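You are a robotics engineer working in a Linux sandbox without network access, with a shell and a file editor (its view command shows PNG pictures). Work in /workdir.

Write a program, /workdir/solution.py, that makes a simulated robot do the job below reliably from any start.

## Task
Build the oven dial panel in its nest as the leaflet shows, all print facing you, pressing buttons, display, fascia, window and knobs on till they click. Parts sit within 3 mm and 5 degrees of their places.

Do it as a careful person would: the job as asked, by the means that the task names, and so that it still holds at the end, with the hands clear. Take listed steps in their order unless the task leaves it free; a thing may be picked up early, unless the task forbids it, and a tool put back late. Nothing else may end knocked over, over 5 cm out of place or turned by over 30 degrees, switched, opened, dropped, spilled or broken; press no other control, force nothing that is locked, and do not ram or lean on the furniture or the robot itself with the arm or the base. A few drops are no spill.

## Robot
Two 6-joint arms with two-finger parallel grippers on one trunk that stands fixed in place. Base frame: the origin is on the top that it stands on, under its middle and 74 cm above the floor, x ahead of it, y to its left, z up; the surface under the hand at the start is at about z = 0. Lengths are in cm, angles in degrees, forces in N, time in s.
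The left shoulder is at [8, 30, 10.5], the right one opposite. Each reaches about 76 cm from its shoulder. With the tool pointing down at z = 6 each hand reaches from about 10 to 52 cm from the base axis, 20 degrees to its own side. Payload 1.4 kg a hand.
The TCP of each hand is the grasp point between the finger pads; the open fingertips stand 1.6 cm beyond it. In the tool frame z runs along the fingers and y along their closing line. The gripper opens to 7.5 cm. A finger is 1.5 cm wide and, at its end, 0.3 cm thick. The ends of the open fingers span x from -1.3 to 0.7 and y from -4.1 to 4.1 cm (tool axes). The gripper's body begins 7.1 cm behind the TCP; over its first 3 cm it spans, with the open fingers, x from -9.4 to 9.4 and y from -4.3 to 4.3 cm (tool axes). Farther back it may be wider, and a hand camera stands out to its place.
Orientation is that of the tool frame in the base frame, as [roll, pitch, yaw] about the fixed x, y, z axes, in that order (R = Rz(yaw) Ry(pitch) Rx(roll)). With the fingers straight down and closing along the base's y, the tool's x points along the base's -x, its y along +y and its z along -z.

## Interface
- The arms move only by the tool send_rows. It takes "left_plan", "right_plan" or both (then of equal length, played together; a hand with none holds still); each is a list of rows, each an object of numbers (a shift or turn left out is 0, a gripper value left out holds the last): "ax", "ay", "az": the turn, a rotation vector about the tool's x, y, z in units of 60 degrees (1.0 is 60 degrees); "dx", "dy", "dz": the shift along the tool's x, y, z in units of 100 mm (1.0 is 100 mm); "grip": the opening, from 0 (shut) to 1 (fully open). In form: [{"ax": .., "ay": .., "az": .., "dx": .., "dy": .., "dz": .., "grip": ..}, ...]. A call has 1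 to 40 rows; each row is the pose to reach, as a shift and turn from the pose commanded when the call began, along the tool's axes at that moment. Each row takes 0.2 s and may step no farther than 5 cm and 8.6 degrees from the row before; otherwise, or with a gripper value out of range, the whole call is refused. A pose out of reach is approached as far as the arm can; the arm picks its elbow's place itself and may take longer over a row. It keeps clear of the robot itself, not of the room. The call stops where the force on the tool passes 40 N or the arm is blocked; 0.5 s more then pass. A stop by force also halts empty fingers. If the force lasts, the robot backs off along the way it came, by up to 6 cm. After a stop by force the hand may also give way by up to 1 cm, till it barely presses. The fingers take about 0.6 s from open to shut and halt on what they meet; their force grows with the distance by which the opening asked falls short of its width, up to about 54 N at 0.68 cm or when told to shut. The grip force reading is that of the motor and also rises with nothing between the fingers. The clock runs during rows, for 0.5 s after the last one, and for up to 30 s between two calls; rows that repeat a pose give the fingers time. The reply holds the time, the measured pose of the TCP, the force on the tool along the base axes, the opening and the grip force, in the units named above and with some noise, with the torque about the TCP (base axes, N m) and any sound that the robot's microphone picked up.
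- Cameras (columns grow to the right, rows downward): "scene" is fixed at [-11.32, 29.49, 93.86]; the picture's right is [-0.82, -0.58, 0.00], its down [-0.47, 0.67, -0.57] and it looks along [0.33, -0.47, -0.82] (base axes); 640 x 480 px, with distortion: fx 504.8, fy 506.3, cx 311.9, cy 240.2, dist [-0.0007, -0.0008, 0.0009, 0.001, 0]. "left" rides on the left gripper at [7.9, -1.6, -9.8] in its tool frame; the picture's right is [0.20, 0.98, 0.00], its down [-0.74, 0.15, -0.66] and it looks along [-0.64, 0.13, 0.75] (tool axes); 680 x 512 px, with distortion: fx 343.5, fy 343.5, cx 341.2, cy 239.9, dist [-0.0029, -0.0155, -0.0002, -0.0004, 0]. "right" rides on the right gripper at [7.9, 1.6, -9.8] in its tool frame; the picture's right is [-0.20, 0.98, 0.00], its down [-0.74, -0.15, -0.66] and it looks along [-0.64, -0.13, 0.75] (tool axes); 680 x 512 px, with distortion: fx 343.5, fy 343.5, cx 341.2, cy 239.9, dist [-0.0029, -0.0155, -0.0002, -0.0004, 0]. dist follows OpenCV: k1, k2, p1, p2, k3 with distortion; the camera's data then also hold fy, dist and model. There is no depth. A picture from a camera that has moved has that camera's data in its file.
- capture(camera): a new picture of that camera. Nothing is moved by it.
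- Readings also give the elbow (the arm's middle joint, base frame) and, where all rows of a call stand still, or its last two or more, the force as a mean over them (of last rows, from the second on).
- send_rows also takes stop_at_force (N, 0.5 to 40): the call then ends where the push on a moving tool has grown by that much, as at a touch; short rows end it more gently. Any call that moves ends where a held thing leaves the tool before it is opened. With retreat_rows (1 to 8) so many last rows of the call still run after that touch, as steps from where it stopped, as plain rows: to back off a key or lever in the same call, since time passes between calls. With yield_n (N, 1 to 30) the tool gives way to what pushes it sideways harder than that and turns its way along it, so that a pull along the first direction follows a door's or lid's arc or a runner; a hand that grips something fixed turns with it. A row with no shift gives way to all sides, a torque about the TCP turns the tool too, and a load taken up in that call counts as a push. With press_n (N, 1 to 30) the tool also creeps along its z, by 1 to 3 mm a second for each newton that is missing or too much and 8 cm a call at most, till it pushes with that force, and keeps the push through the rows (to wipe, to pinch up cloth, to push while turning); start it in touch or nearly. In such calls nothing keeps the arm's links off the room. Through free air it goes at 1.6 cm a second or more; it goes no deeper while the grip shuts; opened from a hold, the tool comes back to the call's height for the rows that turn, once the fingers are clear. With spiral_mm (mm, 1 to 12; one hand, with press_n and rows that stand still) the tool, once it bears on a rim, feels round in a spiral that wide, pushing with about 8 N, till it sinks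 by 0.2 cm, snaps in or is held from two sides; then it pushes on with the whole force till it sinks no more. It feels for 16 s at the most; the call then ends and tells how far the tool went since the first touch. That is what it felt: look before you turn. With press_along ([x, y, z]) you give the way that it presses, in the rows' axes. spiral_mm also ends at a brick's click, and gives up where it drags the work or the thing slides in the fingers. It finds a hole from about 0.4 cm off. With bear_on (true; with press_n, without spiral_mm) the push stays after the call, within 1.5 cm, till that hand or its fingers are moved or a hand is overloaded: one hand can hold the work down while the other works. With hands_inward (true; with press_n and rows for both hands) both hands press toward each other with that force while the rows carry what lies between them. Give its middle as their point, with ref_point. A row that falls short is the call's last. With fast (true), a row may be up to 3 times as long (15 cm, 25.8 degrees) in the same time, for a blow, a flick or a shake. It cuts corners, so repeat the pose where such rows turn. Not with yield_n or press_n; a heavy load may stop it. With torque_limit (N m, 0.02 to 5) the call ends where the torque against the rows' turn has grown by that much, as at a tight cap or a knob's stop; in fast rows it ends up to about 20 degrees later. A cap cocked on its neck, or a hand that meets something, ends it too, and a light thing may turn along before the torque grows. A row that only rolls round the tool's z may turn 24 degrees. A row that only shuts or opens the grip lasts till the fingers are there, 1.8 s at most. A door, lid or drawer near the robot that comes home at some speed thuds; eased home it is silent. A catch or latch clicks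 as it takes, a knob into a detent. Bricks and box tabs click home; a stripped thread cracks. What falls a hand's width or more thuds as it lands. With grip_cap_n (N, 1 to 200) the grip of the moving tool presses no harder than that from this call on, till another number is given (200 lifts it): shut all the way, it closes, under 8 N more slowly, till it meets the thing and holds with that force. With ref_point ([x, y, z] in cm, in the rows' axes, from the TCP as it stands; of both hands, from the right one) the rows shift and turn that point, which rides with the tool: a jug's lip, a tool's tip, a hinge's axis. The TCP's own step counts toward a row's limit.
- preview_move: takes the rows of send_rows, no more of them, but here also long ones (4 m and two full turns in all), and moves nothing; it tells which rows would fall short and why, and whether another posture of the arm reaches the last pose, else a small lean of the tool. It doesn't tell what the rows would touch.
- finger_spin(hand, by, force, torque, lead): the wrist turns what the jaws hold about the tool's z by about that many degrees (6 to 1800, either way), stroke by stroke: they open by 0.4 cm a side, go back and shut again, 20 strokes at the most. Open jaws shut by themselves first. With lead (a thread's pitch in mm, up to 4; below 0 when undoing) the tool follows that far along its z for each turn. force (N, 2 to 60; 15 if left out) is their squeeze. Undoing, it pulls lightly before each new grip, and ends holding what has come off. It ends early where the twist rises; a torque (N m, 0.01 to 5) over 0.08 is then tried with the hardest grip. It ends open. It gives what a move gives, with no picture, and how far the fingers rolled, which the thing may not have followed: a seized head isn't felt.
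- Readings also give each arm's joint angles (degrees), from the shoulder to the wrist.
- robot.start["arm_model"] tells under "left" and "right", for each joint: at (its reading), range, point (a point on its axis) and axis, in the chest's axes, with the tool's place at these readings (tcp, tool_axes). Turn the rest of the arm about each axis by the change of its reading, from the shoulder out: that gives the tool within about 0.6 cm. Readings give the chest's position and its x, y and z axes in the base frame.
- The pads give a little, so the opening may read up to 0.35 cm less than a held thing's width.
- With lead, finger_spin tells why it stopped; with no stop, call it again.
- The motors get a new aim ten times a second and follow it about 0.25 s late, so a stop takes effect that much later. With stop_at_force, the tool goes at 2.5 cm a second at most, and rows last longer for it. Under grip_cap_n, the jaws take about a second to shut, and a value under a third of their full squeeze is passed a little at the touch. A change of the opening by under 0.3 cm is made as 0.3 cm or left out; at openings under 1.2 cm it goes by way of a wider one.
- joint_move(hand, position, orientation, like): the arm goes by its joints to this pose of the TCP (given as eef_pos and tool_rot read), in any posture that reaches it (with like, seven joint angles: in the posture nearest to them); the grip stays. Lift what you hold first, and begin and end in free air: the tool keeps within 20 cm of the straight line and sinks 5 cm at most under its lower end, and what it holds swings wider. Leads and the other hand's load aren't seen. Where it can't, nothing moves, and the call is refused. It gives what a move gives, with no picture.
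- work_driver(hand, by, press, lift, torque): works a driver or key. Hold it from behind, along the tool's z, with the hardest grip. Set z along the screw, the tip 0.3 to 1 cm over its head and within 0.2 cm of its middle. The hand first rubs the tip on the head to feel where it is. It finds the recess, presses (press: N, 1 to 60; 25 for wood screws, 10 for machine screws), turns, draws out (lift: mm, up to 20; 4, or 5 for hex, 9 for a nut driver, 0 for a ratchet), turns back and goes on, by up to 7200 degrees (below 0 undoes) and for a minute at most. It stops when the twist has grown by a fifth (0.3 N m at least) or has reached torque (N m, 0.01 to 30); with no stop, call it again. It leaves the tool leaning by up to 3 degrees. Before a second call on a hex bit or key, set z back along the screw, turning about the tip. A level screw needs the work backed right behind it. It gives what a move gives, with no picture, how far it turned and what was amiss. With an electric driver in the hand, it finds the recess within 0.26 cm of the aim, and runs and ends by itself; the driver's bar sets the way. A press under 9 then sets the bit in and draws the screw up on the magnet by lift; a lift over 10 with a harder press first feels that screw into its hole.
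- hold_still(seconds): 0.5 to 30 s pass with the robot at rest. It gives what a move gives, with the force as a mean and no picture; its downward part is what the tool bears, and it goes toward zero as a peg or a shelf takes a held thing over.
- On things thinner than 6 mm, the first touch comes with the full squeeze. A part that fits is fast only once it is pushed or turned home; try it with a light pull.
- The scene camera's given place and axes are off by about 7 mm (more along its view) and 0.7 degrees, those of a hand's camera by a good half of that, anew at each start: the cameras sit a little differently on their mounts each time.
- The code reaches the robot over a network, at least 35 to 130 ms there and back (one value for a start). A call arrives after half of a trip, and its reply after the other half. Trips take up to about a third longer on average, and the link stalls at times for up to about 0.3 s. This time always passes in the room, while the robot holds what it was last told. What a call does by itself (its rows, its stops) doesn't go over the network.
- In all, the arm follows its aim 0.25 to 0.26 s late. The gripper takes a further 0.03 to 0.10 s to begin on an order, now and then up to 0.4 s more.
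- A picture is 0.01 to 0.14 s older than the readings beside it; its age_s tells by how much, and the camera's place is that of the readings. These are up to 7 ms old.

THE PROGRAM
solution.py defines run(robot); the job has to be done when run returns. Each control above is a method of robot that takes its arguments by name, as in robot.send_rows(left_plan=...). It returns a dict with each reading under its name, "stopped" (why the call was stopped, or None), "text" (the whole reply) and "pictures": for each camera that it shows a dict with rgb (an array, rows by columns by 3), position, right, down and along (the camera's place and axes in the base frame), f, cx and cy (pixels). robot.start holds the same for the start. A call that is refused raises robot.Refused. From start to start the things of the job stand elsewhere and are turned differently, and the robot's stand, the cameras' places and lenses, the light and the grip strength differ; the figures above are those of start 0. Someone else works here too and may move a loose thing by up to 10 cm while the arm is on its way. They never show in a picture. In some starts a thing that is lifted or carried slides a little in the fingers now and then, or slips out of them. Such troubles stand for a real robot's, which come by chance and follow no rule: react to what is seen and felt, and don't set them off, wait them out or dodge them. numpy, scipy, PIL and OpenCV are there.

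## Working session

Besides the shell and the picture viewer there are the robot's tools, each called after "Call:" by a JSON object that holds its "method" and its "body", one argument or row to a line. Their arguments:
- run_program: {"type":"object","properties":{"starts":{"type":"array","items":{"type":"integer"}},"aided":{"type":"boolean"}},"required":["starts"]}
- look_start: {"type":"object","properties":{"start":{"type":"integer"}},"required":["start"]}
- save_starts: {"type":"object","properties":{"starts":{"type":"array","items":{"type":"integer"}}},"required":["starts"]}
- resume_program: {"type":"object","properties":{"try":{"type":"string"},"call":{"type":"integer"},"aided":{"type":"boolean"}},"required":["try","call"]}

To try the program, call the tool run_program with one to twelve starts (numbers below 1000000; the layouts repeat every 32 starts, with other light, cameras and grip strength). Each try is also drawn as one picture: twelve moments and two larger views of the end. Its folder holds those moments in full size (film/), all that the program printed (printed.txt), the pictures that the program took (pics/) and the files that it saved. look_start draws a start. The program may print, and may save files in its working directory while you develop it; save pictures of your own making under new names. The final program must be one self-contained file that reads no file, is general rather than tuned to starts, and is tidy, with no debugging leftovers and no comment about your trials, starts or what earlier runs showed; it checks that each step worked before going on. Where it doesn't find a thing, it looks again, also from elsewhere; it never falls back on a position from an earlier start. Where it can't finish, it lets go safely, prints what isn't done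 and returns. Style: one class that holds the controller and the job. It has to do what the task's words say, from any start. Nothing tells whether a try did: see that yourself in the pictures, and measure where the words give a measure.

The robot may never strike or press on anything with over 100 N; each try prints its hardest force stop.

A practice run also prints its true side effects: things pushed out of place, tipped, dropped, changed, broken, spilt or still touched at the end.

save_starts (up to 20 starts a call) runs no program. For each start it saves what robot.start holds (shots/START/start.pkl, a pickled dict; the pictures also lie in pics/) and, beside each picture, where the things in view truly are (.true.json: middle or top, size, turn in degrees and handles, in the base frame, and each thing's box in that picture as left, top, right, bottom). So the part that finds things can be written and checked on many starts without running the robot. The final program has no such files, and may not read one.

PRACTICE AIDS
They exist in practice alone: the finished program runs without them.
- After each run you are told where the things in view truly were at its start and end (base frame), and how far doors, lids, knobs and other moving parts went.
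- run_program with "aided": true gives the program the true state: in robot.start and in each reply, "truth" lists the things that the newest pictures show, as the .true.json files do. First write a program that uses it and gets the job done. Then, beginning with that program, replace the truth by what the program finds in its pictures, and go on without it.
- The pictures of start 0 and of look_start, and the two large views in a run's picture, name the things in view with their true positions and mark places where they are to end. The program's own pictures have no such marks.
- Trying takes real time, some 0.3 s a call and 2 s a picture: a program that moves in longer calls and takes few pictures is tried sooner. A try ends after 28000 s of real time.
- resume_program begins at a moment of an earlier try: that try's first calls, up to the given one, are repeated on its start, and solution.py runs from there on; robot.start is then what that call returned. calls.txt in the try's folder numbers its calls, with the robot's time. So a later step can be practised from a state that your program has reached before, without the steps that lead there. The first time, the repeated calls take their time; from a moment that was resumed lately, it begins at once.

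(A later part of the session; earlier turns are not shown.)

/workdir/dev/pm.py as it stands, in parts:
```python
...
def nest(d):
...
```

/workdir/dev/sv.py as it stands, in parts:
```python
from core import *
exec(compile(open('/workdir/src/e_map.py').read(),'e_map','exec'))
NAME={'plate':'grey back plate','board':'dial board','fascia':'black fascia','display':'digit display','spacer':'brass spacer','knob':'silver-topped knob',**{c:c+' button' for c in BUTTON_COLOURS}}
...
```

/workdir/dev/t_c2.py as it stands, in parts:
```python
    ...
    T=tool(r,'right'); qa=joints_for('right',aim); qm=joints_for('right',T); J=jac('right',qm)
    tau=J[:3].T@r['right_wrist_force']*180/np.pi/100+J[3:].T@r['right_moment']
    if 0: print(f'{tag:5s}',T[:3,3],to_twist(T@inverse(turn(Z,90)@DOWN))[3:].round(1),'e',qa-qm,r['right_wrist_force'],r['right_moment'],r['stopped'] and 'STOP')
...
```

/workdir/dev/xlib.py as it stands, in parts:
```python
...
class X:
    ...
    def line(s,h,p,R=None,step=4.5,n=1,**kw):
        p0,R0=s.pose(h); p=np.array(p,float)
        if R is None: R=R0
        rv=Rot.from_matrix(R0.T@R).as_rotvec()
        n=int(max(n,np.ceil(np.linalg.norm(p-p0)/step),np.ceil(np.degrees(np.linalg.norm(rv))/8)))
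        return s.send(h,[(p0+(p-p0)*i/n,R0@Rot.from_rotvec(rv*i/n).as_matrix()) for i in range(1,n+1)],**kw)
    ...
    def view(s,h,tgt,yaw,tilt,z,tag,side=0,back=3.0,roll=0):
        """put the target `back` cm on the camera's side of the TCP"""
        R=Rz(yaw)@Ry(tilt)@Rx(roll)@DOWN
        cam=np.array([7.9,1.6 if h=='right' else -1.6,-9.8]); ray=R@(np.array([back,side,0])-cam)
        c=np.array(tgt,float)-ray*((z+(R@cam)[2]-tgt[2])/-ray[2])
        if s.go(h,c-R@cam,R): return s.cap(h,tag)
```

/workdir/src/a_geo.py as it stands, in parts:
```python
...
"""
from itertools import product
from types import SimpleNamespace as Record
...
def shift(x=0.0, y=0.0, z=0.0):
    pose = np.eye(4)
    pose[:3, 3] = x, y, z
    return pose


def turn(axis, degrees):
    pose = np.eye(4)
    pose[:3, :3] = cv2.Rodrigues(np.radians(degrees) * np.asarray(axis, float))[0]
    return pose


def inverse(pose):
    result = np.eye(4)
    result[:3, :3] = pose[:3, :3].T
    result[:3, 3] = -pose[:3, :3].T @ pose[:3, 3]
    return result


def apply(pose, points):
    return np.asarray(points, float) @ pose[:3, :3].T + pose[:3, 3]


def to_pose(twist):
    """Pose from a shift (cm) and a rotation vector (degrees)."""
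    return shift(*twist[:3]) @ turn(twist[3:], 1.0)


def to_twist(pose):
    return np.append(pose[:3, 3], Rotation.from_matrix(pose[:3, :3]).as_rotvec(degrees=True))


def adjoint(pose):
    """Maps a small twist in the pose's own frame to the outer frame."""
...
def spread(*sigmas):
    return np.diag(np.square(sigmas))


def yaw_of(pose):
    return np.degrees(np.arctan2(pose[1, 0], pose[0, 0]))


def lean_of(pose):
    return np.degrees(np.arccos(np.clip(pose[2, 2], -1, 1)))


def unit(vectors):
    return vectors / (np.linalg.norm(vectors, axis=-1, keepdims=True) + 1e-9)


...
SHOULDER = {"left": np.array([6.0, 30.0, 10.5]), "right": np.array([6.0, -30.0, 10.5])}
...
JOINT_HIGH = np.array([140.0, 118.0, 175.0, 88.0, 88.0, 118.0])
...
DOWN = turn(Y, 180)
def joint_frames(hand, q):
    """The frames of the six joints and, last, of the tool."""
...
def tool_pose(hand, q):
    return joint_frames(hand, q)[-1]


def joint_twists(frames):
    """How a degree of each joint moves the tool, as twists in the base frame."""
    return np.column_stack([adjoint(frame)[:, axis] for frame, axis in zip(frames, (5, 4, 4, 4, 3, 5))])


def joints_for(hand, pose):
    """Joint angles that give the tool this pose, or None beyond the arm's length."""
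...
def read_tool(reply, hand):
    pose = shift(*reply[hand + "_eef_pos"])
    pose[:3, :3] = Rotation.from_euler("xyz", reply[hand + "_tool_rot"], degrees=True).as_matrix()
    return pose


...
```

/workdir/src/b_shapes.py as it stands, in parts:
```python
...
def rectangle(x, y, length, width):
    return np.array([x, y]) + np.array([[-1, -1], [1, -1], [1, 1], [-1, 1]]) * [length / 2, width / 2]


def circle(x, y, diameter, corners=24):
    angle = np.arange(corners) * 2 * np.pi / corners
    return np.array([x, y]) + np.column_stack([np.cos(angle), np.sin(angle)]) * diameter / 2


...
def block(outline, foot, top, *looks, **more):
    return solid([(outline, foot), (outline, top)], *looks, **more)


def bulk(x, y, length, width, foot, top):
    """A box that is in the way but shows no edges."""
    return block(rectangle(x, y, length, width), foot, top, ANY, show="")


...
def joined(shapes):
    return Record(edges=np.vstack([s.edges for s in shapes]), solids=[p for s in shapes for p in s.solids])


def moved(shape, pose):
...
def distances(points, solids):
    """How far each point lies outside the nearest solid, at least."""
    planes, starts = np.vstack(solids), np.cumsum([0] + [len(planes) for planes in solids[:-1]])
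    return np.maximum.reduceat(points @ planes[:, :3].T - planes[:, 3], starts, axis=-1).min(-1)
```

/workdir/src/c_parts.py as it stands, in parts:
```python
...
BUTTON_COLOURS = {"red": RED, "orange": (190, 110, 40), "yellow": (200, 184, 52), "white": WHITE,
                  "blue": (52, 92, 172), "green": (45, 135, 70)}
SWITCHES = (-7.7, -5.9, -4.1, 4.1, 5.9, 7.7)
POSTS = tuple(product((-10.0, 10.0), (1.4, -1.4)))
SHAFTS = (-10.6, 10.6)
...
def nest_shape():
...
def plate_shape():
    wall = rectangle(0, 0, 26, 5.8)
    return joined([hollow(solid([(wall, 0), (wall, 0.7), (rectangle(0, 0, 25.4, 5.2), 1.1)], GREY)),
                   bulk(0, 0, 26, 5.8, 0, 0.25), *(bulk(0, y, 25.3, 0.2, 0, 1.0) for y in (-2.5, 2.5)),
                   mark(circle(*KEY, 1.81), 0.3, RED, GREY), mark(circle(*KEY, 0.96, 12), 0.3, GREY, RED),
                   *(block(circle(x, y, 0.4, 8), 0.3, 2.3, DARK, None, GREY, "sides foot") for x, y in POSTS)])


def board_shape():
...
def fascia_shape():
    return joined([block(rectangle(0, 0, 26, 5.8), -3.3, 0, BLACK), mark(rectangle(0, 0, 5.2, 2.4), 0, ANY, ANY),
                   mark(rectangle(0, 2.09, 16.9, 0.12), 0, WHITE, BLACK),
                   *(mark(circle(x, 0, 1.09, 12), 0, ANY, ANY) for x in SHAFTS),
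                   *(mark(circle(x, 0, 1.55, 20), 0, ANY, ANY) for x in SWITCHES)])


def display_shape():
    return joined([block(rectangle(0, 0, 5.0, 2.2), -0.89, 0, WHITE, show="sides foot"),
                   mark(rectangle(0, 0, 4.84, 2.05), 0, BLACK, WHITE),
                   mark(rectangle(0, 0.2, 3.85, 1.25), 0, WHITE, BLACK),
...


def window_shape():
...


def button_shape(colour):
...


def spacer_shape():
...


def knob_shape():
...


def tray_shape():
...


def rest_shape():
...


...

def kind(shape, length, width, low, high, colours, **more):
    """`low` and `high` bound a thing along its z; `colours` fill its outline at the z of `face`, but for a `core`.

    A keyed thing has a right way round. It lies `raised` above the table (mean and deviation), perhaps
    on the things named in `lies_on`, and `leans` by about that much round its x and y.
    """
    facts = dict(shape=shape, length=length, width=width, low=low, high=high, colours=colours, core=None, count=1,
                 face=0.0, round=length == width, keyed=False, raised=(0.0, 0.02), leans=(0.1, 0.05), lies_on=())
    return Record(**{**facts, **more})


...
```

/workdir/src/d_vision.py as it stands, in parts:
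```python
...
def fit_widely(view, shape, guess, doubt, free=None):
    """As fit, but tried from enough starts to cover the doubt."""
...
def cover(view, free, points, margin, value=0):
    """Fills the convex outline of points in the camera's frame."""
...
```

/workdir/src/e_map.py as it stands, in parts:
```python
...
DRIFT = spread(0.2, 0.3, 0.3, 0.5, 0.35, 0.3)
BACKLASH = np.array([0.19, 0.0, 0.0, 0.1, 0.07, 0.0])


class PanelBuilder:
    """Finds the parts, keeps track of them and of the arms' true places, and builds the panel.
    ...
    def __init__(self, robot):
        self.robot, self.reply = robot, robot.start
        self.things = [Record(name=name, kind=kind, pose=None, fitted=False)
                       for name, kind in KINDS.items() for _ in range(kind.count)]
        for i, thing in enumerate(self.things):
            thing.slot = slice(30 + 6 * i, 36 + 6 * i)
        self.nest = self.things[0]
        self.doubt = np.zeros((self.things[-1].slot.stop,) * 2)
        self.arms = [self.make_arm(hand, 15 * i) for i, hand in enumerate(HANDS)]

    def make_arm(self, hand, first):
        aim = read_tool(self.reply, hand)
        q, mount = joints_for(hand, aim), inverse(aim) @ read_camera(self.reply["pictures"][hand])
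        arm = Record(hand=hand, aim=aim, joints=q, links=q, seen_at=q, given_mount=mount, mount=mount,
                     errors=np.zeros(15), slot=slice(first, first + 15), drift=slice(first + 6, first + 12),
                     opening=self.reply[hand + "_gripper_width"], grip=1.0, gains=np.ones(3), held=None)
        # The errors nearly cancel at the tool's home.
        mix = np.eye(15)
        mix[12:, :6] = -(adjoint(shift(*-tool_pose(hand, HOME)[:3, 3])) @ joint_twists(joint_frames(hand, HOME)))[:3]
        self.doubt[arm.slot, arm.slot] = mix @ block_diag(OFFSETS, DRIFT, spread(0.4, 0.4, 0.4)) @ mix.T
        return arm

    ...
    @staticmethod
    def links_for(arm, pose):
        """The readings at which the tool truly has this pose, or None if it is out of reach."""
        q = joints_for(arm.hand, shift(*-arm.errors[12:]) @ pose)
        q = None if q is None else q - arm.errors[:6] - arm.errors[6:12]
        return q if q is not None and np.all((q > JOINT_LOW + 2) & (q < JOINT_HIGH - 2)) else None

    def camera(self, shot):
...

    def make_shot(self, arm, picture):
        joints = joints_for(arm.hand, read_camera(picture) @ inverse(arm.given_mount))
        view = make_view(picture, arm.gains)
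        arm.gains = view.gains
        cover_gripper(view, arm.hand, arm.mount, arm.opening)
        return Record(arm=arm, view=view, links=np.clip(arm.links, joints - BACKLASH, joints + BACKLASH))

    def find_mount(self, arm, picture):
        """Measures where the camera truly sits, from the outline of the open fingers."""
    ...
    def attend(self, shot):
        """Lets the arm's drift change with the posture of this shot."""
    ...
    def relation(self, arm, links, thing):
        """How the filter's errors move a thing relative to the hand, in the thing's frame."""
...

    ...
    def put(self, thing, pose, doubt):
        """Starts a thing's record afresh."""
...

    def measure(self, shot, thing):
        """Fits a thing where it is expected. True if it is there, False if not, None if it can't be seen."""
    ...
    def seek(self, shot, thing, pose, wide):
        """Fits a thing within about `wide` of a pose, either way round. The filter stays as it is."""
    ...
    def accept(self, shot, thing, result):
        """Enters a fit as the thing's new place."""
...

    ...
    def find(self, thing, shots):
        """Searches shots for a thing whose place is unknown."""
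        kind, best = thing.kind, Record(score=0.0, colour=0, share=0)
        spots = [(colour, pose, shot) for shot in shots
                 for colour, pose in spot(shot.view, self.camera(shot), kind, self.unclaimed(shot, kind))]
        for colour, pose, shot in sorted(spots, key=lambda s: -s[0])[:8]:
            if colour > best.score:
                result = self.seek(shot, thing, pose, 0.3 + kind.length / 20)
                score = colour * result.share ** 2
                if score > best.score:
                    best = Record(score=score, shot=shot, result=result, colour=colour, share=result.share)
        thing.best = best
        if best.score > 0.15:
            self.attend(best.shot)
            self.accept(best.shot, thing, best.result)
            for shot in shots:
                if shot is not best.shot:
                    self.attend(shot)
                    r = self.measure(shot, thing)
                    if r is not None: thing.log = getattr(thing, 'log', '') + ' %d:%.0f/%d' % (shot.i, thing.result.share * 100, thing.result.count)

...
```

View /workdir/view/a.png

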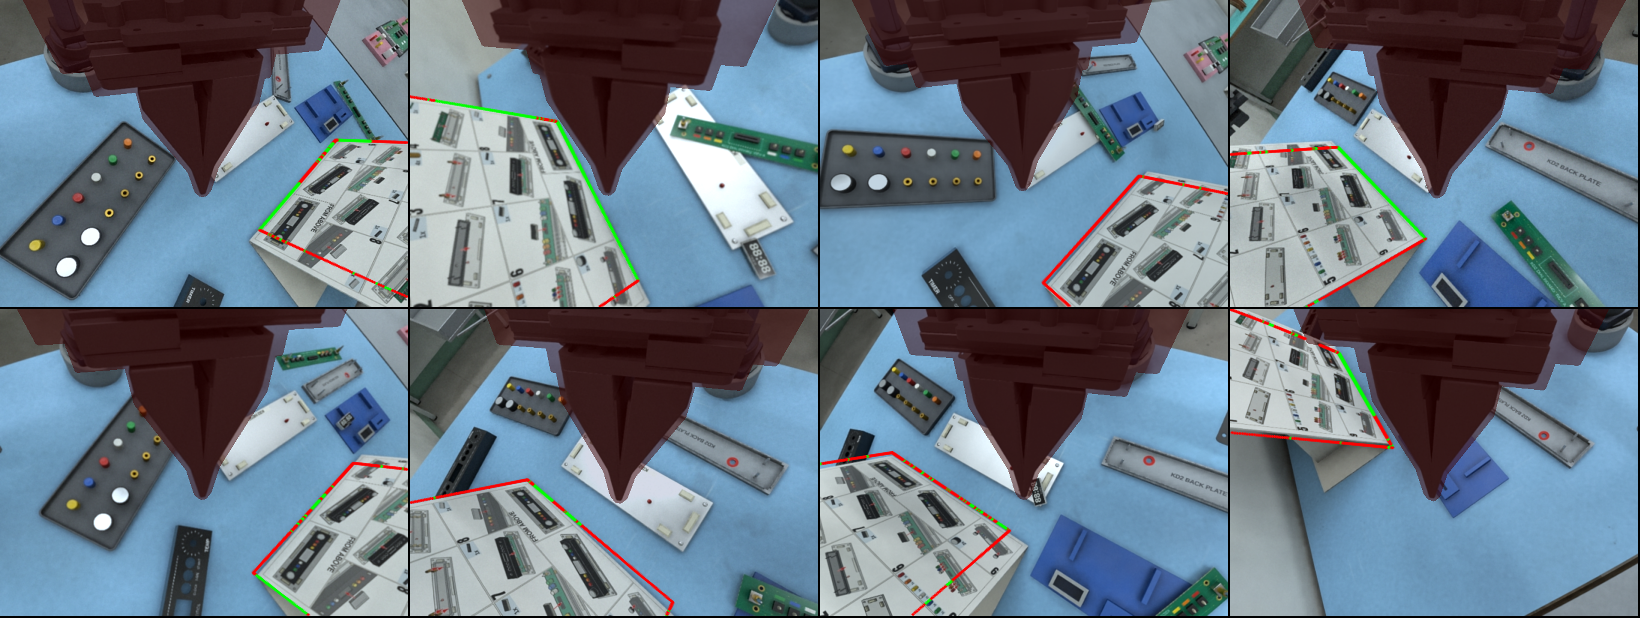

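```bash
cd /workdir && python - <<'E'
s=open('src/c_parts.py').read()
a=s.index('def kind(')
s=s[:a]+'''def grips(width, depth, yaws=(0, 180), at=(0.0, 0.0, 0.0), cost=0.0, tilts=(0, 15, -15, 30, -30, 42)):
    """Ways to hold a thing with the fingertips `depth` below the point `at`, tilted about their closing line."""
    return [Record(pose=shift(*at) @ shift(z=0.45 - depth) @ turn(Z, yaw) @ turn(Y, -tilt) @ DOWN @ shift(z=-1.15),
                   width=width, tilt=abs(tilt), cost=cost + (tilt / 20) ** 2) for yaw, tilt in product(yaws, tilts)]


def kind(shape, length, width, low, high, colours, **more):
    """`low` and `high` bound a thing along its z; `colours` fill its outline at the z of `face`, but for a `core`.

    A keyed thing has a right way round. It lies `raised` above the table (mean and deviation), perhaps
    on the things named in `lies_on`, and `leans` by about that much round its x and y. A part meets
    the panel `entry` above its seat, and `clicks` home or not.
    """
    facts = dict(shape=shape, length=length, width=width, low=low, high=high, colours=colours, core=None, count=1,
                 face=0.0, round=length == width, keyed=False, raised=(0.0, 0.02), leans=(0.1, 0.05), lies_on=(),
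                 grips=[], entry=0.0, clicks=False)
    return Record(**{**facts, **more})


def small(shape, width, colours, **more):
    return kind(shape, width, width, -1.8, 0.0, colours, raised=(0.3, 0.2), leans=(1.0, 1.0), lies_on=("tray", "rest"),
                grips=grips(width, 1.15, yaws=(0,)), **more)


GROUND = ("nest", "tray", "rest")
SOCKET = (0.0, 0.4, 0.58)
KINDS = {
    "nest": kind(nest_shape(), 29.6, 9.4, -0.4, 0.8, [LIGHT, WHITE], keyed=True),
    "leaflet": kind(bulk(0, 0, 42, 29.7, -14, 0), 42.0, 29.7, -14.0, 0.0, [LIGHT, (215, 215, 205), (150, 152, 145)]),
    "tray": kind(tray_shape(), 27.0, 12.5, -0.4, 0.7, [DARK], face=0.3),
    "rest": kind(rest_shape(), 22.0, 12.4, -0.3, 1.1, [BLUE]),
    "plate": kind(plate_shape(), 26.0, 5.8, 0.0, 2.8, [GREY], keyed=True, face=0.5, entry=1.2,
                  grips=[g for x in (0, -4, 4) for g in grips(5.8, 0.0, at=(x, 0, 0.17), cost=abs(x) / 3)]),
    "fascia": kind(fascia_shape(), 26.0, 5.8, -3.3, 0.0, [BLACK, (45, 50, 55)], keyed=True, face=-1.5, entry=1.7,
                   clicks=True, grips=[g for x in (0, -4, 4) for g in grips(5.8, 1.9, at=(x, 0, 0), cost=abs(x) / 2)]),
    "board": kind(board_shape(), 24.8, 4.6, -0.16, 3.1, [GREEN, (70, 112, 95)], keyed=True, raised=(0.9, 0.8),
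                  leans=(7.0, 3.0), lies_on=GROUND + ("plate", "fascia"), entry=0.7,
                  grips=grips(3.8, 0.47, (90, 270), SOCKET) + grips(0.9, 0.47, (0, 180), SOCKET, 1.0)),
    "window": kind(window_shape(), 5.8, 3.0, -0.9, 0.0, [GREY, LIGHT], core=(4.67, 1.87, [BLACK, (35, 42, 60)]),
                   raised=(0.8, 0.5), leans=(3.0, 2.0), lies_on=GROUND, entry=0.35, clicks=True,
                   grips=grips(3.0, 0.45, yaws=(0,)) + grips(5.8, 0.45, yaws=(90,), cost=1.0)),
    "display": kind(display_shape(), 5.0, 2.2, -1.4, 0.0, [BLACK, DARK], core=(3.85, 1.25, [DARK, GREY, LIGHT]),
                    keyed=True, raised=(0.1, 0.5), leans=(20.0, 6.0), lies_on=GROUND, entry=0.5, clicks=True,
                    grips=grips(2.2, 0.6) + grips(5.0, 0.7, (90, 270), cost=0.5)),
    **{name: small(button_shape(colour), 1.4, [colour, np.multiply(colour, 0.8 if colour is WHITE else 0.55)],
                   face=-0.7, entry=0.7, clicks=True) for name, colour in BUTTON_COLOURS.items()},
    "knob": small(knob_shape(), 2.8, [LIGHT, WHITE], count=2, entry=1.2, clicks=True),
    "spacer": small(spacer_shape(), 1.2, [GOLD, BRASS], count=4, face=-0.6, entry=2.5),
}

# The leaflet's steps: each part and its seat in the nest's frame.
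STEPS = [("plate", shift()), *(("spacer", shift(x, y, 2.1)) for x, y in POSTS), ("board", shift(z=2.26)),
         *((name, shift(x, 0, 4.5)) for name, x in zip(BUTTON_COLOURS, SWITCHES)), ("display", shift(z=3.73)),
         ("fascia", shift(z=4.0)), ("window", shift(z=4.55)), *(("knob", shift(x, 0, 6.0)) for x in SHAFTS)]
'''
open('src/c_parts.py','w').write(s)
s=open('src/e_map.py').read()
s=s.replace("[:8]:","[:14]:").replace("arm = Record(hand=hand, aim=aim, joints=q,","arm = Record(hand=hand, aim=aim, command=q, play=PLAY.copy(), joints=q,")
s=s.replace('''BACKLASH = np.array([0.19, 0.0, 0.0, 0.1, 0.07, 0.0])
''','''BACKLASH = np.array([0.19, 0.0, 0.0, 0.1, 0.07, 0.0])  # between a joint's reading and its link
PLAY = np.array([0.24, 0.1, 0.48, 0.38, 0.36, 0.38])  # by which friction holds a joint short of its command
STIFFNESS = np.radians([80.0, 80.0, 80.0, 10.0, 10.0, 10.0])  # N m a degree
ROW_UNITS = dict(dx=10, dy=10, dz=10, ax=60, ay=60, az=60)
FIXTURES = [*block(circle(-2, 0, 17, 8), 0, 90, ANY, show="").solids,
            *(block(circle(*at[:2], 12, 8), 0, 16, ANY, show="").solids[0] for at in SHOULDER.values()),
            *(bulk(*at[:2], 8, 21, 0, 0.6).solids[0] for at in SHOULDER.values())]


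class Hitch(Exception):
    """Something didn't go as planned."""
''')
s=s.replace("        self.nest = self.things[0]\n","        self.nest, self.sounds = self.things[0], \"\"\n")
open('src/e_map.py','w').write(s)
E
cat > src/f_move.py <<'E'

    # ------------------------------------------------------------ moving

    def note(self, arm, reply):
        arm.joints = joints_for(arm.hand, read_tool(reply, arm.hand))
        arm.links = np.clip(arm.links, arm.joints - BACKLASH, arm.joints + BACKLASH)
        arm.opening = reply[arm.hand + "_gripper_width"]
        self.reply = reply
        self.sounds += reply["text"]

    def send(self, arm, rows, opening=None):
        """Plays a list of joint commands."""
        if opening is not None:
            arm.grip = float(np.clip(opening / 7.5, 0, 1))
        for first in range(0, len(rows), 40):
            batch = rows[first:first + 40]
            plan = [{key: float(value / size) for (key, size), value in
                     zip(ROW_UNITS.items(), to_twist(inverse(arm.aim) @ tool_pose(arm.hand, q)))} for q in batch]
            reply = self.robot.send_rows(**{arm.hand + "_plan": [{**row, "grip": arm.grip} for row in plan]})
            for q in batch:
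                arm.links = np.clip(arm.links, q - 1.0, q + 1.0)
            self.note(arm, reply)
            arm.command = arm.joints if reply["stopped"] else batch[-1]
            arm.aim = tool_pose(arm.hand, arm.command)
            if reply["stopped"]:
                arm.adrift = True
                raise Hitch("the arm was stopped: " + str(reply["stopped"]))

    @staticmethod
    def between(start, goal):
        """Joint commands from one posture to another, in steps that a row may take."""
        move = goal - start
        way = np.abs(move) @ [0.9, 0.9, 0.8, 0.42, 0.3, 0.08]
        angle = np.abs([move[0], move[1:4].sum(), move[4], move[5]]).sum()
        return list(np.linspace(start, goal, int(max(way / 4.0, angle / 8.0)) + 2)[1:])

    def lead(self, arm, way):
        """By how much commands have to run ahead for the joints to move this way."""
        radius = np.hypot(*(joint_frames(arm.hand, arm.joints)[3][:2, 3] - SHOULDER[arm.hand][:2]))
        return np.sign(way) * (arm.play + BACKLASH + np.array([0, 0.0165 * radius, 0, 0, 0, 0]))

    def command_for(self, arm, links, moving):
        return np.where(moving, links + self.lead(arm, links - arm.links), arm.joints)

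    def glide(self, arm, goal, step=0.6):
        """Moves the tool along a straight line."""
        start = self.tool(arm)
        twist = to_twist(inverse(start) @ goal)
        count = int(max(np.linalg.norm(twist[:3]) / step, np.linalg.norm(twist[3:]) / 4)) + 1
        path = [self.links_for(arm, start @ to_pose(twist * (i + 1) / count), 0.5) for i in range(count)]
        if any(links is None for links in path):
            raise Hitch("a straight move is out of reach")
        moving, lead = abs(path[-1] - arm.links) > 0.08, self.lead(arm, path[-1] - arm.links)
        rows = [np.where(moving, links + lead, arm.joints) for links in path]
        self.send(arm, self.between(arm.command, rows[0]) + rows[1:] + rows[-1:])

    def settle(self, arm, goal, point, half_length, tolerance):
        """Brings a point of the tool to its place by small moves of as few joints as will do."""
        weights = np.array([1, 1, 0.5, 0.04, 0.04, max(0.02, np.radians(half_length))])
        for _ in range(8):
            frames = self.frames(arm, arm.links)
            at = apply(frames[-1], point)
            error = weights * np.append(apply(goal, point) - at, to_twist(goal @ inverse(frames[-1]))[3:])
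            if np.linalg.norm(error) < tolerance:
                break
            slope, options = weights[:, None] * (adjoint(shift(*-at)) @ joint_twists(frames)), []
            for moving in map(np.array, list(product((False, True), repeat=6))[1:]):
                move = np.linalg.lstsq(slope * moving, error, rcond=1e-6)[0]
                left = np.sum((slope @ move - error) ** 2) + np.sum((0.09 * slope * moving) ** 2)
                options.append((left, move, moving))
            _, move, moving = min(options, key=lambda option: option[0])
            command = self.command_for(arm, arm.links + move, moving)
            self.send(arm, self.between(arm.command, command) + [command])

    def push(self, arm, goal, point, force):
        """Commands a pose of the tool, and beyond it as far as gives this force at a point of the tool."""
        links = self.links_for(arm, goal, 0.5)
        if links is None:
            raise Hitch("a push is out of reach")
        frames = self.frames(arm, links)
        slope = (adjoint(shift(*-apply(frames[-1], point))) @ joint_twists(frames))[:3]
        beyond = np.degrees(slope.T @ force / 100) / STIFFNESS
        command = links + beyond + self.lead(arm, beyond) * np.minimum(abs(beyond), 1)
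        self.send(arm, list(np.linspace(arm.command, command, 4)[1:]) + [command] * 2)

    def set_fingers(self, arm, opening):
        self.send(arm, [arm.command] * 4, opening)

    def hand_points(self, opening):
        """Points on the outside of the gripper and wrist, in the tool's frame."""
        finger = np.array([[0.33, 0.03, 1.6], [0.33, 0.2, 1.55], [-0.75, 0.03, 1.2], [-0.75, 0.25, 1.2], [0.7, 0.03, 1.35],
                           [0.7, 0.38, 0.95], [0.7, 0.55, 0], [-1.3, 0.3, 0.6], [-1.9, 0.03, -0.1], [-1.9, 0.4, -0.1],
                           [0.7, 0.76, -1.25], [-3, 0.3, -1.25], [0.7, 1.6, -3.2], [-5.15, 0.3, -3.7], [0.7, 2.4, -5.2],
                           [-8, 2.4, -6.6], [-3, 2.4, -6.6]]) + [0, opening / 2, 0]
        body = [*product((-9.4, -4, 1), (-4.6, 0, 4.6), (-7.1,)), *product((6.5, 9.5), (-3, 3), (-8.3,)),
                *product((-8.5, 0), (-4, 4), (-14, -21, -27)), (-12, 0, -19), (-12, 0, -25)]
        return np.vstack([finger, finger * [1, -1, 1], body])

    @staticmethod
    def outline_points(kind):
        """Points round the foot of a thing, in its own frame."""
        if kind.round:
            return np.column_stack([circle(0, 0, kind.width, 8), np.full(8, kind.low)])
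        xs = np.linspace(-kind.length / 2, kind.length / 2, int(kind.length / 2) + 2)
        return np.array(list(product(xs, (-kind.width / 2, 0, kind.width / 2), (kind.low,))))

    def obstacles(self, *but):
        solids = list(FIXTURES)
        for thing in self.things:
            if thing.pose is not None and not any(thing is other for other in but):
                solids += moved(Record(edges=np.zeros((0, 28)), solids=thing.kind.shape.solids), thing.pose).solids
        return solids

    @staticmethod
    def clearance(poses, points, solids):
        """The least distance of points, carried to each of the poses, from the table and the solids."""
        poses = np.reshape(poses, (-1, 4, 4))
        points = points @ poses[:, :3, :3].transpose(0, 2, 1) + poses[:, None, :3, 3]
        return np.array([min(distances(some, solids).min(), some[:, 2].min()) for some in points])

    def raised(self, arm, links, height):
        """A posture with the tool higher, and drawn in where that is out of reach."""
        pose = self.tool(arm, links)
        inward = unit(np.append(SHOULDER[arm.hand][:2] - pose[:2, 3], 0))
        options = (self.links_for(arm, shift(*(height * (Z + back * inward))) @ pose) for back in (0, 0.5, 1, 2))
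        return next((option for option in options if option is not None), links)

    def travel(self, arm, goal, opening=None):
        """Goes to a posture by the first route that keeps clear of everything."""
        for other in self.arms:
            if other is not arm and not other.parked:
                self.park(other)
        points = self.hand_points(arm.opening if opening is None else max(opening, arm.opening))
        if arm.held:
            points = np.vstack([points, apply(arm.held.grasp, self.outline_points(arm.held.kind))])
        solids, start, routes = self.obstacles(), arm.command, [[goal]]
        for height in (3, 7):
            routes.append([self.raised(arm, start, height), self.raised(arm, goal, height)])
            routes[-1].append(goal)
        for tucked, roll in product(((5, 78, 85, 0), (-15, 90, 85, 0)), (goal[5], start[5], 0, 90, -90)):
            up, down = self.raised(arm, start, 5), self.raised(arm, goal, 5)
            routes.append([up, np.array([start[0], *tucked, start[5]]), np.array([start[0], *tucked, roll]),
                           np.array([goal[0], *tucked, roll]), np.array([goal[0], *tucked, goal[5]]), down, goal])
        ends, best = self.clearance([self.tool(arm, q) for q in (start, goal)], points, solids), (-np.inf, None)
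        for route in routes:
            rows = [q for a, b in zip([start] + route, route) if np.any(a != b) for q in self.between(a, b) + [b]]
            poses = np.array([self.tool(arm, q) for q in rows or [goal]])
            away = np.linalg.norm(poses[:, None, :3, 3] - [self.tool(arm, q)[:3, 3] for q in (start, goal)], axis=2)
            spare = (self.clearance(poses, points, solids) - np.minimum(3, (ends - 0.4 + away / 5).min(1))).min()
            best = max(best, (spare, rows), key=lambda option: option[0])
            if spare > 0:
                break
        if best[0] < -1.5:
            raise Hitch("no clear route")
        arm.parked = False
        self.send(arm, best[1] + [goal], opening)

    def park(self, arm):
        side = 1 if arm.hand == "left" else -1
        others = [other for other in self.arms if other is not arm]
        was, others[0].parked = others[0].parked, True
        self.travel(arm, np.array([40.0 * side, -10, 88, 85, 0, 0]))
        arm.parked, others[0].parked = True, was
E
cat > src/g_plan.py <<'E'

    # ------------------------------------------------------------ looking

    def shoot(self, arm):
        shot = self.make_shot(arm, self.robot.capture(camera=arm.hand)["pictures"][arm.hand])
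        self.attend(shot)
        return shot

    def look(self, arm):
        """Takes a picture and lets the large things in it tell where the hand is."""
        shot = self.shoot(arm)
        if arm.held:
            self.measure_held(shot)
        for thing in self.things:
            if thing.pose is not None and thing.name in GROUND:
                thing.seen = self.measure(shot, thing)
        return shot

    def measure_held(self, shot):
        """Measures how the part sits in the fingers, and blanks it in the shot."""
        arm, thing = shot.arm, shot.arm.held
        eye = inverse(arm.mount)
        result = fit_widely(shot.view, thing.kind.shape, eye @ thing.taken, thing.taken_doubt)
        thing.result = result
        if result.share > 0.4:
            thing.grasp = arm.mount @ result.pose
        kind = thing.kind
        top = kind.high if kind.length < 10 or kind.high == 0 else 1.1
        outline = circle(0, 0, kind.width, 12) if kind.round else rectangle(0, 0, kind.length, kind.width)
        corners = np.array([(x, y, z) for x, y in outline for z in (kind.low, top)])
        cover(shot.view, shot.view.free, apply(eye @ thing.grasp, corners), 3)

    def sweep(self, posture, azimuths):
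        """Pictures of the table from high above, with each arm in turn."""
        shots = []
        for arm in self.arms:
            side = np.array([1, 1, 1, 1, 1, 1] if arm.hand == "right" else [-1, 1, 1, 1, -1, -1])
            for azimuth in azimuths:
                goal = side * [azimuth, *posture]
                self.send(arm, self.between(arm.command, goal) + [goal] * 2, 0.0)
                arm.parked = False
                shots.append(self.shoot(arm))
            self.park(arm)
        return shots

    def look_closer(self, point):
        """A picture of a place on the table from near by, or None if no arm gets there."""
        solids, points = self.obstacles(), self.hand_points(0.0)
        for arm in sorted(self.arms, key=lambda arm: np.linalg.norm(SHOULDER[arm.hand] - point)):
            azimuth = yaw_of(np.outer(point - SHOULDER[arm.hand], X))
            for lean, roll, back in product((0, 15, 30, 45), (90, -90, 0), (11, 16)):
                pose = shift(*point) @ turn(Z, azimuth) @ turn(Y, -lean) @ turn(Z, roll) @ DOWN @ shift(z=-back)
                links = self.links_for(arm, pose)
                if links is not None and self.clearance(pose, points, solids)[0] > 3:
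                    self.travel(arm, links, 0.0)
                    return self.look(arm)
        return None

    def survey(self):
        """Finds afresh everything that isn't in the panel, looking from more places while something is missing."""
        shots = []
        for posture, azimuths in SWEEPS:
            shots += self.sweep(posture, azimuths)
            if len(shots) == 2 * len(azimuths):
                for thing in self.things[1:]:
                    thing.pose = None
                for shot in shots if self.nest.pose is not None else ():
                    self.attend(shot)
                    self.measure(shot, self.nest)
            for thing in self.things:
                if thing.pose is None and not thing.fitted and (thing is self.nest or self.nest.pose is not None):
                    (self.find_leaflet if thing.name == "leaflet" else self.find)(thing, shots)
            for thing in self.things:
                if thing.pose is None and not thing.fitted and thing.hint is not None:
                    closer = self.look_closer(thing.hint)
                    if closer:
                        shots.append(closer)
                        self.find(thing, shots[-1:])
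            if all(thing.pose is not None or thing.fitted for thing in self.things):
                return

    # ------------------------------------------------------------ choosing how to take and place a part

    @staticmethod
    def turns(kind, step):
        return [turn(Z, yaw) for yaw in range(0, 360, step if kind.round else 360 if kind.keyed else 180)]

    def best_turn(self, arm, thing, pose, grip, solids, room, step, lift):
        """The cheapest of a thing's equal poses at which an arm can hold it so, with its cost, or None."""
        points, best = self.hand_points(min(grip.width + room, 7.5)), None
        for turned in (pose @ option for option in self.turns(thing.kind, step)):
            tool = turned @ grip.pose
            links = self.links_for(arm, tool)
            if links is None or self.links_for(arm, shift(*(lift * turned[:3, 2])) @ tool) is None:
                continue
            gaps = [distances(apply(shift(*(up * turned[:3, 2])) @ tool, points), solids).min() for up in (0, 1.5, 3)]
            if min(gaps) < 0.03 or apply(tool, points)[:, 2].min() < 0.03:
                continue
            cost = (3 * max(0, 0.5 - min(gaps)) + max(0, 55 - links[2]) / 20 + max(0, abs(links[5]) - 100) / 15
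                    + max(0, links[2] - 130) / 15 + abs(links[5]) / 400 + (lean_of(tool @ DOWN) / 40) ** 2)
            if best is None or cost < best.cost:
                best = Record(arm=arm, grip=grip, pose=turned, cost=cost)
        return best

    def picks(self, thing, pose):
        solids = self.obstacles(thing)
        found = (self.best_turn(arm, thing, pose, grip, solids, 1.5, 15, 3.0)
                 for arm, grip in product(self.arms, thing.kind.grips))
        return [pick for pick in found if pick]

    def seatings(self, thing, seat):
        """The ways to hold a part at its seat, by arm and grip."""
        solids, lift = self.obstacles(thing), self.hover_height(thing, seat)
        found = (self.best_turn(arm, thing, self.nest.pose @ seat, grip, solids, 0.5, 90, lift)
                 for arm, grip in product(self.arms, thing.kind.grips) if grip.tilt <= 15)
        return [way for way in found if way]

    def hover_height(self, thing, seat):
        """How far above its seat a part is clear of the panel."""
        over = self.nest.kind.high + 1.0 - seat[2, 3] - thing.kind.low if thing.kind.length > 10 else 0
        return max(over, thing.kind.entry + 2.0)

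    def direct(self, thing, pose, seatings):
        """The cheapest way to take a part from a pose and seat it with the same grip, or None."""
        solids, options = self.obstacles(thing), []
        for place in seatings:
            pick = self.best_turn(place.arm, thing, pose, place.grip, solids, 1.5, 15, 3.0)
            if pick:
                options.append(Record(pick=pick, place=place, cost=pick.cost + place.cost + 2 * place.grip.cost))
        return min(options, key=lambda option: option.cost, default=None)

    def free_spots(self, thing, near):
        """Level poses on the bare table with room round them, those nearest to two points first."""
        kind, (x, y) = thing.kind, self.nest.pose[:2, 3]
        poses = [shift(x + dx, y + dy, -kind.low) @ turn(Z, yaw) for dx in range(-15, 19, 3) for dy in range(-39, 40, 3)
                 for yaw in ([0] if kind.round else range(0, 360, 30))]
        poses.sort(key=lambda pose: sum(np.sum((pose[:2, 3] - at[:2]) ** 2) for at in near))
        solids, points = self.obstacles(thing), self.outline_points(kind) + [0, 0, 0.15]
        solids = [planes[abs(planes[:, 2]) < 0.9] if len(planes) > 2 else planes for planes in solids]
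        return (pose for pose in poses if distances(apply(pose, points), solids).min() > 3.0)

    def detour(self, thing, seatings):
        """The cheapest way to set a part down where it can then be taken for its seat, or None."""
        picks = sorted(self.picks(thing, thing.pose), key=lambda pick: pick.cost + pick.grip.cost)[:6]
        if not picks or not seatings:
            return None
        builder = min(seatings, key=lambda way: way.cost).arm
        near, solids, options = [SHOULDER[arm.hand] + 22 * X for arm in (builder, picks[0].arm)], self.obstacles(thing), []
        for spot_pose in islice(self.free_spots(thing, near), 400):
            for pick in picks:
                place = self.best_turn(pick.arm, thing, spot_pose, pick.grip, solids, 1.0, 30, 3.0)
                if place:
                    onward = self.direct(thing, spot_pose, seatings)
                    cost = pick.cost + pick.grip.cost + place.cost + (onward.cost if onward else 20)
                    options.append(Record(pick=pick, place=place, cost=cost))
                    break
            if sum(option.cost < 20 for option in options) >= (4 if thing.kind.round else 20):
                break
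        return min(options, key=lambda option: option.cost, default=None)
E
cat > src/h_job.py <<'E'

    # ------------------------------------------------------------ taking, setting down and seating

    def posture(self, arm, tool):
        links = self.links_for(arm, tool, 0.5)
        if links is None:
            raise Hitch("a place is out of reach")
        return links

    def examine(self, arm, thing):
        """Looks at a loose part from near by, and finds it there anew."""
        shot = self.look(arm)
        result = self.seek(shot, thing, thing.pose, 0.6)
        thing.result = result
        if result.share < 0.5 or result.count < 20:
            raise Hitch("the %s isn't where it was" % thing.name)
        self.accept(shot, thing, result)

    def take(self, thing, pick):
        arm, grip = pick.arm, pick.grip
        opening = min(grip.width + 1.5, 7.5)
        self.travel(arm, self.posture(arm, shift(*(3.0 * pick.pose[:3, 2])) @ pick.pose @ grip.pose), opening)
        self.examine(arm, thing)
        thing.pose = min((thing.pose @ option for option in self.turns(thing.kind, 1)),
                         key=lambda pose: abs(yaw_of(inverse(pick.pose) @ pose)))
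        if abs(yaw_of(inverse(pick.pose) @ thing.pose)) > 20:
            return False
        self.glide(arm, thing.pose @ shift(z=1.8) @ grip.pose)
        if not self.measure(self.look(arm), thing):
            raise Hitch("the %s isn't where it was" % thing.name)
        self.settle(arm, thing.pose @ shift(z=1.6) @ grip.pose, TIPS, grip.width / 2, 0.2)
        self.glide(arm, thing.pose @ grip.pose)
        self.settle(arm, thing.pose @ grip.pose, TIPS, grip.width / 2, 0.07)
        slope = self.relation(arm, arm.links, thing)
        doubt = slope @ self.doubt @ slope.T
        self.set_fingers(arm, 0.0)
        if not grip.width - 0.5 < arm.opening < grip.width + 0.2:
            raise Hitch("the fingers missed the %s" % thing.name)
        # Shutting centres the part between the pads and squares it to them.
        off = to_twist(inverse(thing.pose @ grip.pose) @ self.tool(arm)) * [1, 0, 1, 0, 1, 0]
        thing.taken = thing.grasp = inverse(grip.pose @ to_pose(off))
        lever = adjoint(grip.pose @ shift(*TIPS))
        thing.taken_doubt = doubt * 0.5 + lever @ spread(0.05, 0.05, 0.05, 0.7, 2.5, 0.7) @ lever.T
        thing.width, thing.squeezed = grip.width, arm.opening
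        arm.held, thing.pose = thing, None
        self.glide(arm, shift(z=3.0) @ self.tool(arm))
        return True

    def lower(self, arm, goal, height):
        """Lowers the held part from above a pose onto it, in stages; returns how far above it stopped."""
        thing = arm.held
        for stage in np.linspace(height, -0.1, int(height / 0.7) + 2)[1:]:
            self.glide(arm, goal @ shift(z=stage) @ inverse(thing.grasp), 0.3)
            left = (inverse(goal) @ self.tool(arm) @ thing.grasp)[2, 3]
            if left > stage + 0.25:
                break
        return left

    def release(self, arm, room, lift):
        """Eases the push, opens the fingers and lifts them clear."""
        thing = arm.held
        self.send(arm, list(np.linspace(arm.command, arm.joints, 4)[1:]))
        self.put(thing, self.tool(arm) @ thing.grasp, spread(0.3, 0.3, 0.2, 3, 3, 3))
        arm.held = None
        self.set_fingers(arm, thing.width + room)
        self.glide(arm, shift(z=lift) @ self.tool(arm))

    def set_down(self, arm, pose):
        thing = arm.held
        self.travel(arm, self.posture(arm, pose @ shift(z=3.0) @ inverse(thing.grasp)))
        self.look(arm)
        self.glide(arm, pose @ shift(z=0.6) @ inverse(thing.grasp))
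        self.lower(arm, pose, 0.6)
        self.release(arm, 1.5, 3.0)
        self.examine(arm, thing)

    def seat(self, arm, seat):
        thing = arm.held
        kind = thing.kind

        def goal(height):
            return self.nest.pose @ seat @ shift(z=height) @ inverse(thing.grasp)

        def foot():
            return apply(thing.grasp, [0, 0, kind.low])

        hover = self.hover_height(thing, seat)
        self.travel(arm, self.posture(arm, goal(hover)))
        self.look(arm)
        self.glide(arm, goal(hover - 0.5))
        self.glide(arm, goal(kind.entry + 0.5))
        self.look(arm)
        self.settle(arm, goal(kind.entry + 0.25), foot(), kind.length / 2, 0.05)
        self.look(arm)
        self.settle(arm, goal(kind.entry + 0.25), foot(), kind.length / 2, 0.05)
        self.sounds = ""
        left = self.lower(arm, self.nest.pose @ seat, kind.entry + 0.25)
        for force in (12, 22, 33) if kind.clicks else (6,):
            self.push(arm, goal(min(left, 0.1)), foot(), -force * Z)
            if "click" in self.sounds:
                break
        self.release(arm, 0.6, 3.0)
        self.measure(self.look(arm), thing)
        self.add_to_panel(thing, seat)

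    def add_to_panel(self, thing, seat):
        panel = self.nest.kind
        self.nest.kind = Record(**{**vars(panel), "shape": joined([panel.shape, moved(thing.kind.shape, seat)]),
                                   "high": max(panel.high, seat[2, 3] + thing.kind.high)})
        thing.pose, thing.fitted = None, True

    def in_the_way(self, kind, pose, *but):
        """The loose parts that lie on or against a thing at this pose."""
        solids = moved(bulk(0, 0, kind.length, kind.width, kind.low, kind.high + 5), pose).solids
        return [thing for thing in self.things if thing.kind.grips and thing.pose is not None
                and not any(thing is other for other in but)
                and distances(apply(thing.pose, self.outline_points(thing.kind)), solids).min() < 0.8]

    def move_aside(self, thing):
        seat = next(seat for name, seat in STEPS if name == thing.name)
        way = self.detour(thing, self.seatings(thing, seat))
        if way is None:
            raise Hitch("there is no way to move the %s" % thing.name)
        if self.take(thing, way.pick):
            self.set_down(way.pick.arm, way.place.pose)

    def fit_part(self, name, seat):
        for _ in range(8):
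            blockers = self.in_the_way(self.nest.kind, self.nest.pose)
            if blockers:
                self.move_aside(blockers[0])
                continue
            parts = [thing for thing in self.things if thing.name == name and thing.pose is not None]
            if not parts:
                raise Hitch("the %s wasn't found" % name)
            thing = parts[0]
            way = self.direct(thing, thing.pose, self.seatings(thing, seat))
            if way is None or way.cost > 6:
                self.move_aside(thing)
            elif self.take(thing, way.pick):
                return self.seat(way.pick.arm, inverse(self.nest.pose) @ way.place.pose @ np.eye(4) if False else seat @ turn(Z, round(yaw_of(inverse(self.nest.pose @ seat) @ way.place.pose) / 90) * 90))
        raise Hitch("the %s couldn't be taken" % name)

    def build(self):
        for arm in self.arms:
            self.find_mount(arm, self.robot.start["pictures"][arm.hand])
        self.survey()
        for name, seat in STEPS:
            self.fit_part(name, seat)
        for arm in self.arms:
            self.park(arm)


def run(robot):
    PanelBuilder(robot).build()
E
python - <<'E'
s=open('src/e_map.py').read()
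s=s.replace("def links_for(arm, pose):","def links_for(arm, pose, margin=3.0):").replace("JOINT_LOW + 2) & (q < JOINT_HIGH - 2)","JOINT_LOW + margin) & (q < JOINT_HIGH - margin)")
s=s.replace("gains=np.ones(3), held=None)","gains=np.ones(3), held=None,\n                     parked=True)")
s=s.replace("pose=None, fitted=False)","pose=None, fitted=False, hint=None)")
s=s.replace("ROW_UNITS =","TIPS = np.array([0.0, 0.0, 1.2])\nSWEEPS = (((8, 72, 85, -26, 90), (-55, -25, 5, 35, 65)), ((8, 72, 85, 26, -90), (-85, -60, -35, -10, 15, 40)),\n          ((10, 65, 85, 0, 0), (-80, -55, -30, -5, 20, 45, 70)))\nROW_UNITS =")
s=s.replace("        thing.best = best\n        if best.score > 0.15:","        thing.best = best\n        thing.hint = (self.camera(best.shot) @ best.result.pose)[:3, 3] if best.score else None\n        if best.score > 0.19:")
s=s.replace("' %d:%.0f/%d' % (shot.i, thing","' %.0f/%d' % (thing")
open('src/e_map.py','w').write(s)
s=open('src/a_geo.py').read()
s=s.replace("from itertools import product","from itertools import islice, product")
open('src/a_geo.py','w').write(s)
s=open('src/h_job.py').read()
s=s.replace("inverse(self.nest.pose) @ way.place.pose @ np.eye(4) if False else ","")
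open('src/h_job.py','w').write(s)
E
cat > dev/hooks.py <<'E'


# ---------------------------------------------------------------- DEV HOOKS (not part of the final file)
import pickle, traceback, time, zlib
np.set_printoptions(precision=2, suppress=True, linewidth=200)
LOGF = None; REC = []; CTL = []
def log(*a): print(*a, file=LOGF, flush=True)
def wrap(name, before=None, after=None):
    f = getattr(PanelBuilder, name)
    def g(self, *a, **k):
        c = before(self, *a, **k) if before else None
        r = f(self, *a, **k)
        if after: after(self, r, c, *a, **k)
        return r
    setattr(PanelBuilder, name, g)
def rel(self, arm):
    return to_twist(inverse(self.nest.pose) @ self.tool(arm) @ arm.held.grasp)
def res(t): return '%s s%.2f n%d' % (t.name, t.result.share, t.result.count)
def b_send(self, arm, rows, opening=None): return arm.joints.copy(), arm.command.copy(), self.calls
def a_send(self, r, c, arm, rows, opening=None):
    CTL.append((arm.hand, sys._getframe(2).f_code.co_name, c[0], c[1], rows[-1], arm.joints.copy(), len(rows), arm.held and arm.held.name))
def a_note(self, r, c, arm, reply):
    extra = [l for l in reply['text'].split('\n') if not l.startswith(('left', 'right', 'clock', 'chest'))]
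    if extra: log('      TEXT', extra)
def a_shot(self, r, c, arm, picture):
    r.i = len(REC); REC.append(dict(hand=arm.hand, jpg=cv2.imencode('.jpg', picture['rgb'], [1, 97])[1], meta={k: v for k, v in picture.items() if k != 'rgb'}, opening=arm.opening, mount=arm.mount, fits=[], cam=self.camera(r), call=self.calls, links=r.links))
def keep(shot, t, result, tag=''):
    REC[shot.i]['fits'].append((t.name + tag, result.pose, result.share, result.count, [x.name for x in t.__dict__.get('parts', [])]))
def a_measure(self, r, c, shot, t):
    if t.result.count:
        keep(shot, t, t.result)
        if not self.surveying: log('      #%d' % shot.i, res(t), r, 'moved', to_twist(inverse(c) @ t.result.pose))
def b_measure(self, shot, t): return inverse(self.camera(shot)) @ t.pose
def a_held(self, r, c, shot):
    t = shot.arm.held; keep(shot, t, t.result, '*'); log('      #%d held' % shot.i, res(t), 'vs taken', to_twist(inverse(t.taken) @ t.grasp), 'w %.2f' % shot.arm.opening)
def a_accept(self, r, c, shot, t, result):
    keep(shot, t, result)
    if not self.surveying: log('      #%d accept %s s%.2f n%d' % (shot.i, t.name, result.share, result.count), t.pose[:3, 3], 'yaw %.1f lean %.1f' % (yaw_of(t.pose), lean_of(t.pose)))
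def b_survey(self): self.surveying = True; log('SURVEY call', self.calls)
def a_survey(self, r, c):
    self.surveying = False
    log('  ' + '; '.join('%s %s' % (t.name, 'MISSING' if t.pose is None else '%.1f,%.1f,%.0f c%.0f s%.0f' % (*t.pose[:2, 3], yaw_of(t.pose), t.best.colour * 100, t.best.share * 100)) for t in self.things if not t.fitted))
def b_take(self, t, pick): log('  take', t.name, pick.arm.hand, 'tilt', pick.grip.tilt, 'w', pick.grip.width, 'cost %.1f' % pick.cost, 'q', self.links_for(pick.arm, pick.pose @ pick.grip.pose).round(), 'call', self.calls)
def a_take(self, r, c, t, pick):
    if r: log('    taken: w %.2f' % t.squeezed, 'off', to_twist(pick.grip.pose @ t.taken))
def a_settle(self, r, c, arm, goal, point, *a): log('    settle %d calls' % (self.calls - c), apply(self.tool(arm), point) - apply(goal, point), to_twist(self.tool(arm) @ inverse(goal))[3:])
def a_lower(self, r, c, arm, goal, h): log('    lower: left %.2f' % r, to_twist(inverse(goal) @ self.tool(arm) @ arm.held.grasp), 'F', self.reply[arm.hand + '_wrist_force'])
def a_push(self, r, c, arm, goal, point, force): log('    push %.0f' % np.linalg.norm(force), rel(self, arm) if arm.held else apply(inverse(self.nest.pose) @ self.tool(arm), point), 'F', self.reply[arm.hand + '_wrist_force'])
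def b_add(self, t, seat): log('    SEATED', t.name, to_twist(inverse(self.nest.pose @ seat) @ t.pose))
import sys
wrap('send', b_send, a_send); wrap('note', None, a_note); wrap('make_shot', None, a_shot); wrap('measure', b_measure, a_measure); wrap('measure_held', None, a_held)
wrap('accept', None, a_accept); wrap('survey', b_survey, a_survey); wrap('take', b_take, a_take); wrap('settle', lambda self, *a: self.calls, a_settle)
wrap('lower', None, a_lower); wrap('push', None, a_push); wrap('add_to_panel', b_add)
wrap('fit_part', lambda self, name, seat: (save(self), log('STEP', name, seat[:3, 3], 'call', self.calls, 'clock', self.reply['clock'], 'real %.0f' % (time.time() - T0))))
wrap('set_down', lambda self, arm, pose: log('  set down at', pose[:3, 3], round(yaw_of(pose))))
wrap('seat', lambda self, arm, seat, *a: log('  seat', arm.held.name, 'q', self.posture(arm, self.nest.pose @ seat @ inverse(arm.held.grasp)).round(), 'call', self.calls))
def save(self):
    robot, self.robot = self.robot, None; reply, self.reply = self.reply, None
    for t in self.things:
        if getattr(t, 'best', None): t.best.shot = t.best.result = None
        t.result = None
    pickle.dump(self.__dict__, open('state%d.pkl' % self.calls, 'wb')) if SAVE else None
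    self.robot, self.reply = robot, reply
class Counting:
    def __init__(s, robot): s.r = robot; s.start = robot.start; s.Refused = robot.Refused; s.b = None
    def __getattr__(s, k):
        f = getattr(s.r, k)
        def g(**kw):
            s.b.calls += 1; return f(**kw)
        return g
SAVE = False
def run(robot):
    global LOGF, T0
    LOGF = open('log.txt', 'w'); T0 = time.time(); c = Counting(robot); b = c.b = PanelBuilder(c); b.calls = 0; b.surveying = False
    try: b.build()
    except Exception as e: log(traceback.format_exc()[-900:]); print('FAILED', repr(e))
    finally:
        log('END calls', b.calls, 'real %.0f' % (time.time() - T0)); pickle.dump(REC, open('rec.pkl', 'wb')); pickle.dump(CTL, open('ctl.pkl', 'wb'))
E
cat > build.sh <<'E'
#!/bin/sh
# build.sh [final]
cd /workdir; if [ "$1" = final ]; then cat src/*.py > solution.py; else cat src/*.py dev/hooks.py $1 > solution.py; fi; python -c "import ast;ast.parse(open('/workdir/solution.py').read())"; wc -l solution.py
E
chmod +x build.sh; ./build.sh
sed -i "s#exec(compile(open('/workdir/src/e_map.py').read(),'e_map','exec'))#exec(compile(''.join(open(f).read() for f in sorted(glob.glob('/workdir/src/[e-z]_*.py'))),'cls','exec'))#" dev/sv.py
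cd dev; (python t_det.py 2,7,11,14 & python t_det.py 16,24,26,29 > /tmp/o2; wait; cat /tmp/o2) | tr ';' '\n' | grep -E "MISS|^[0-9]|e\([^)]*[1-9]\.[0-9]"
```

```text
1405 solution.py
2 36s nest c77 s88 (28.4 24.6 0.4 -90)
7 53s nest c64 s76 (28.6 14.6 0.4 90)
 plate MISSING c0.74 s0.49
11 48s nest c58 s87 (28.7 24.9 0.4 -90)
14 34s nest c79 s87 (28.7 -25.6 0.4 -90)
 knob MISSING c0.47 s0.16
 knob MISSING c0.47 s0.16
16 44s nest c74 s88 (28.5 24.5 0.4 -90)
24 44s nest c76 s87 (28.5 -5.4 0.4 -90)
 rest MISSING c0.54 s0.31
 plate MISSING c0.60 s0.55
26 42s nest c78 s83 (28.6 -15.9 0.4 -90)
 knob MISSING c0.61 s0.54
29 45s nest c71 s77 (28.7 -25.2 0.4 -90)
 spacer MISSING c0.47 s0.55
```

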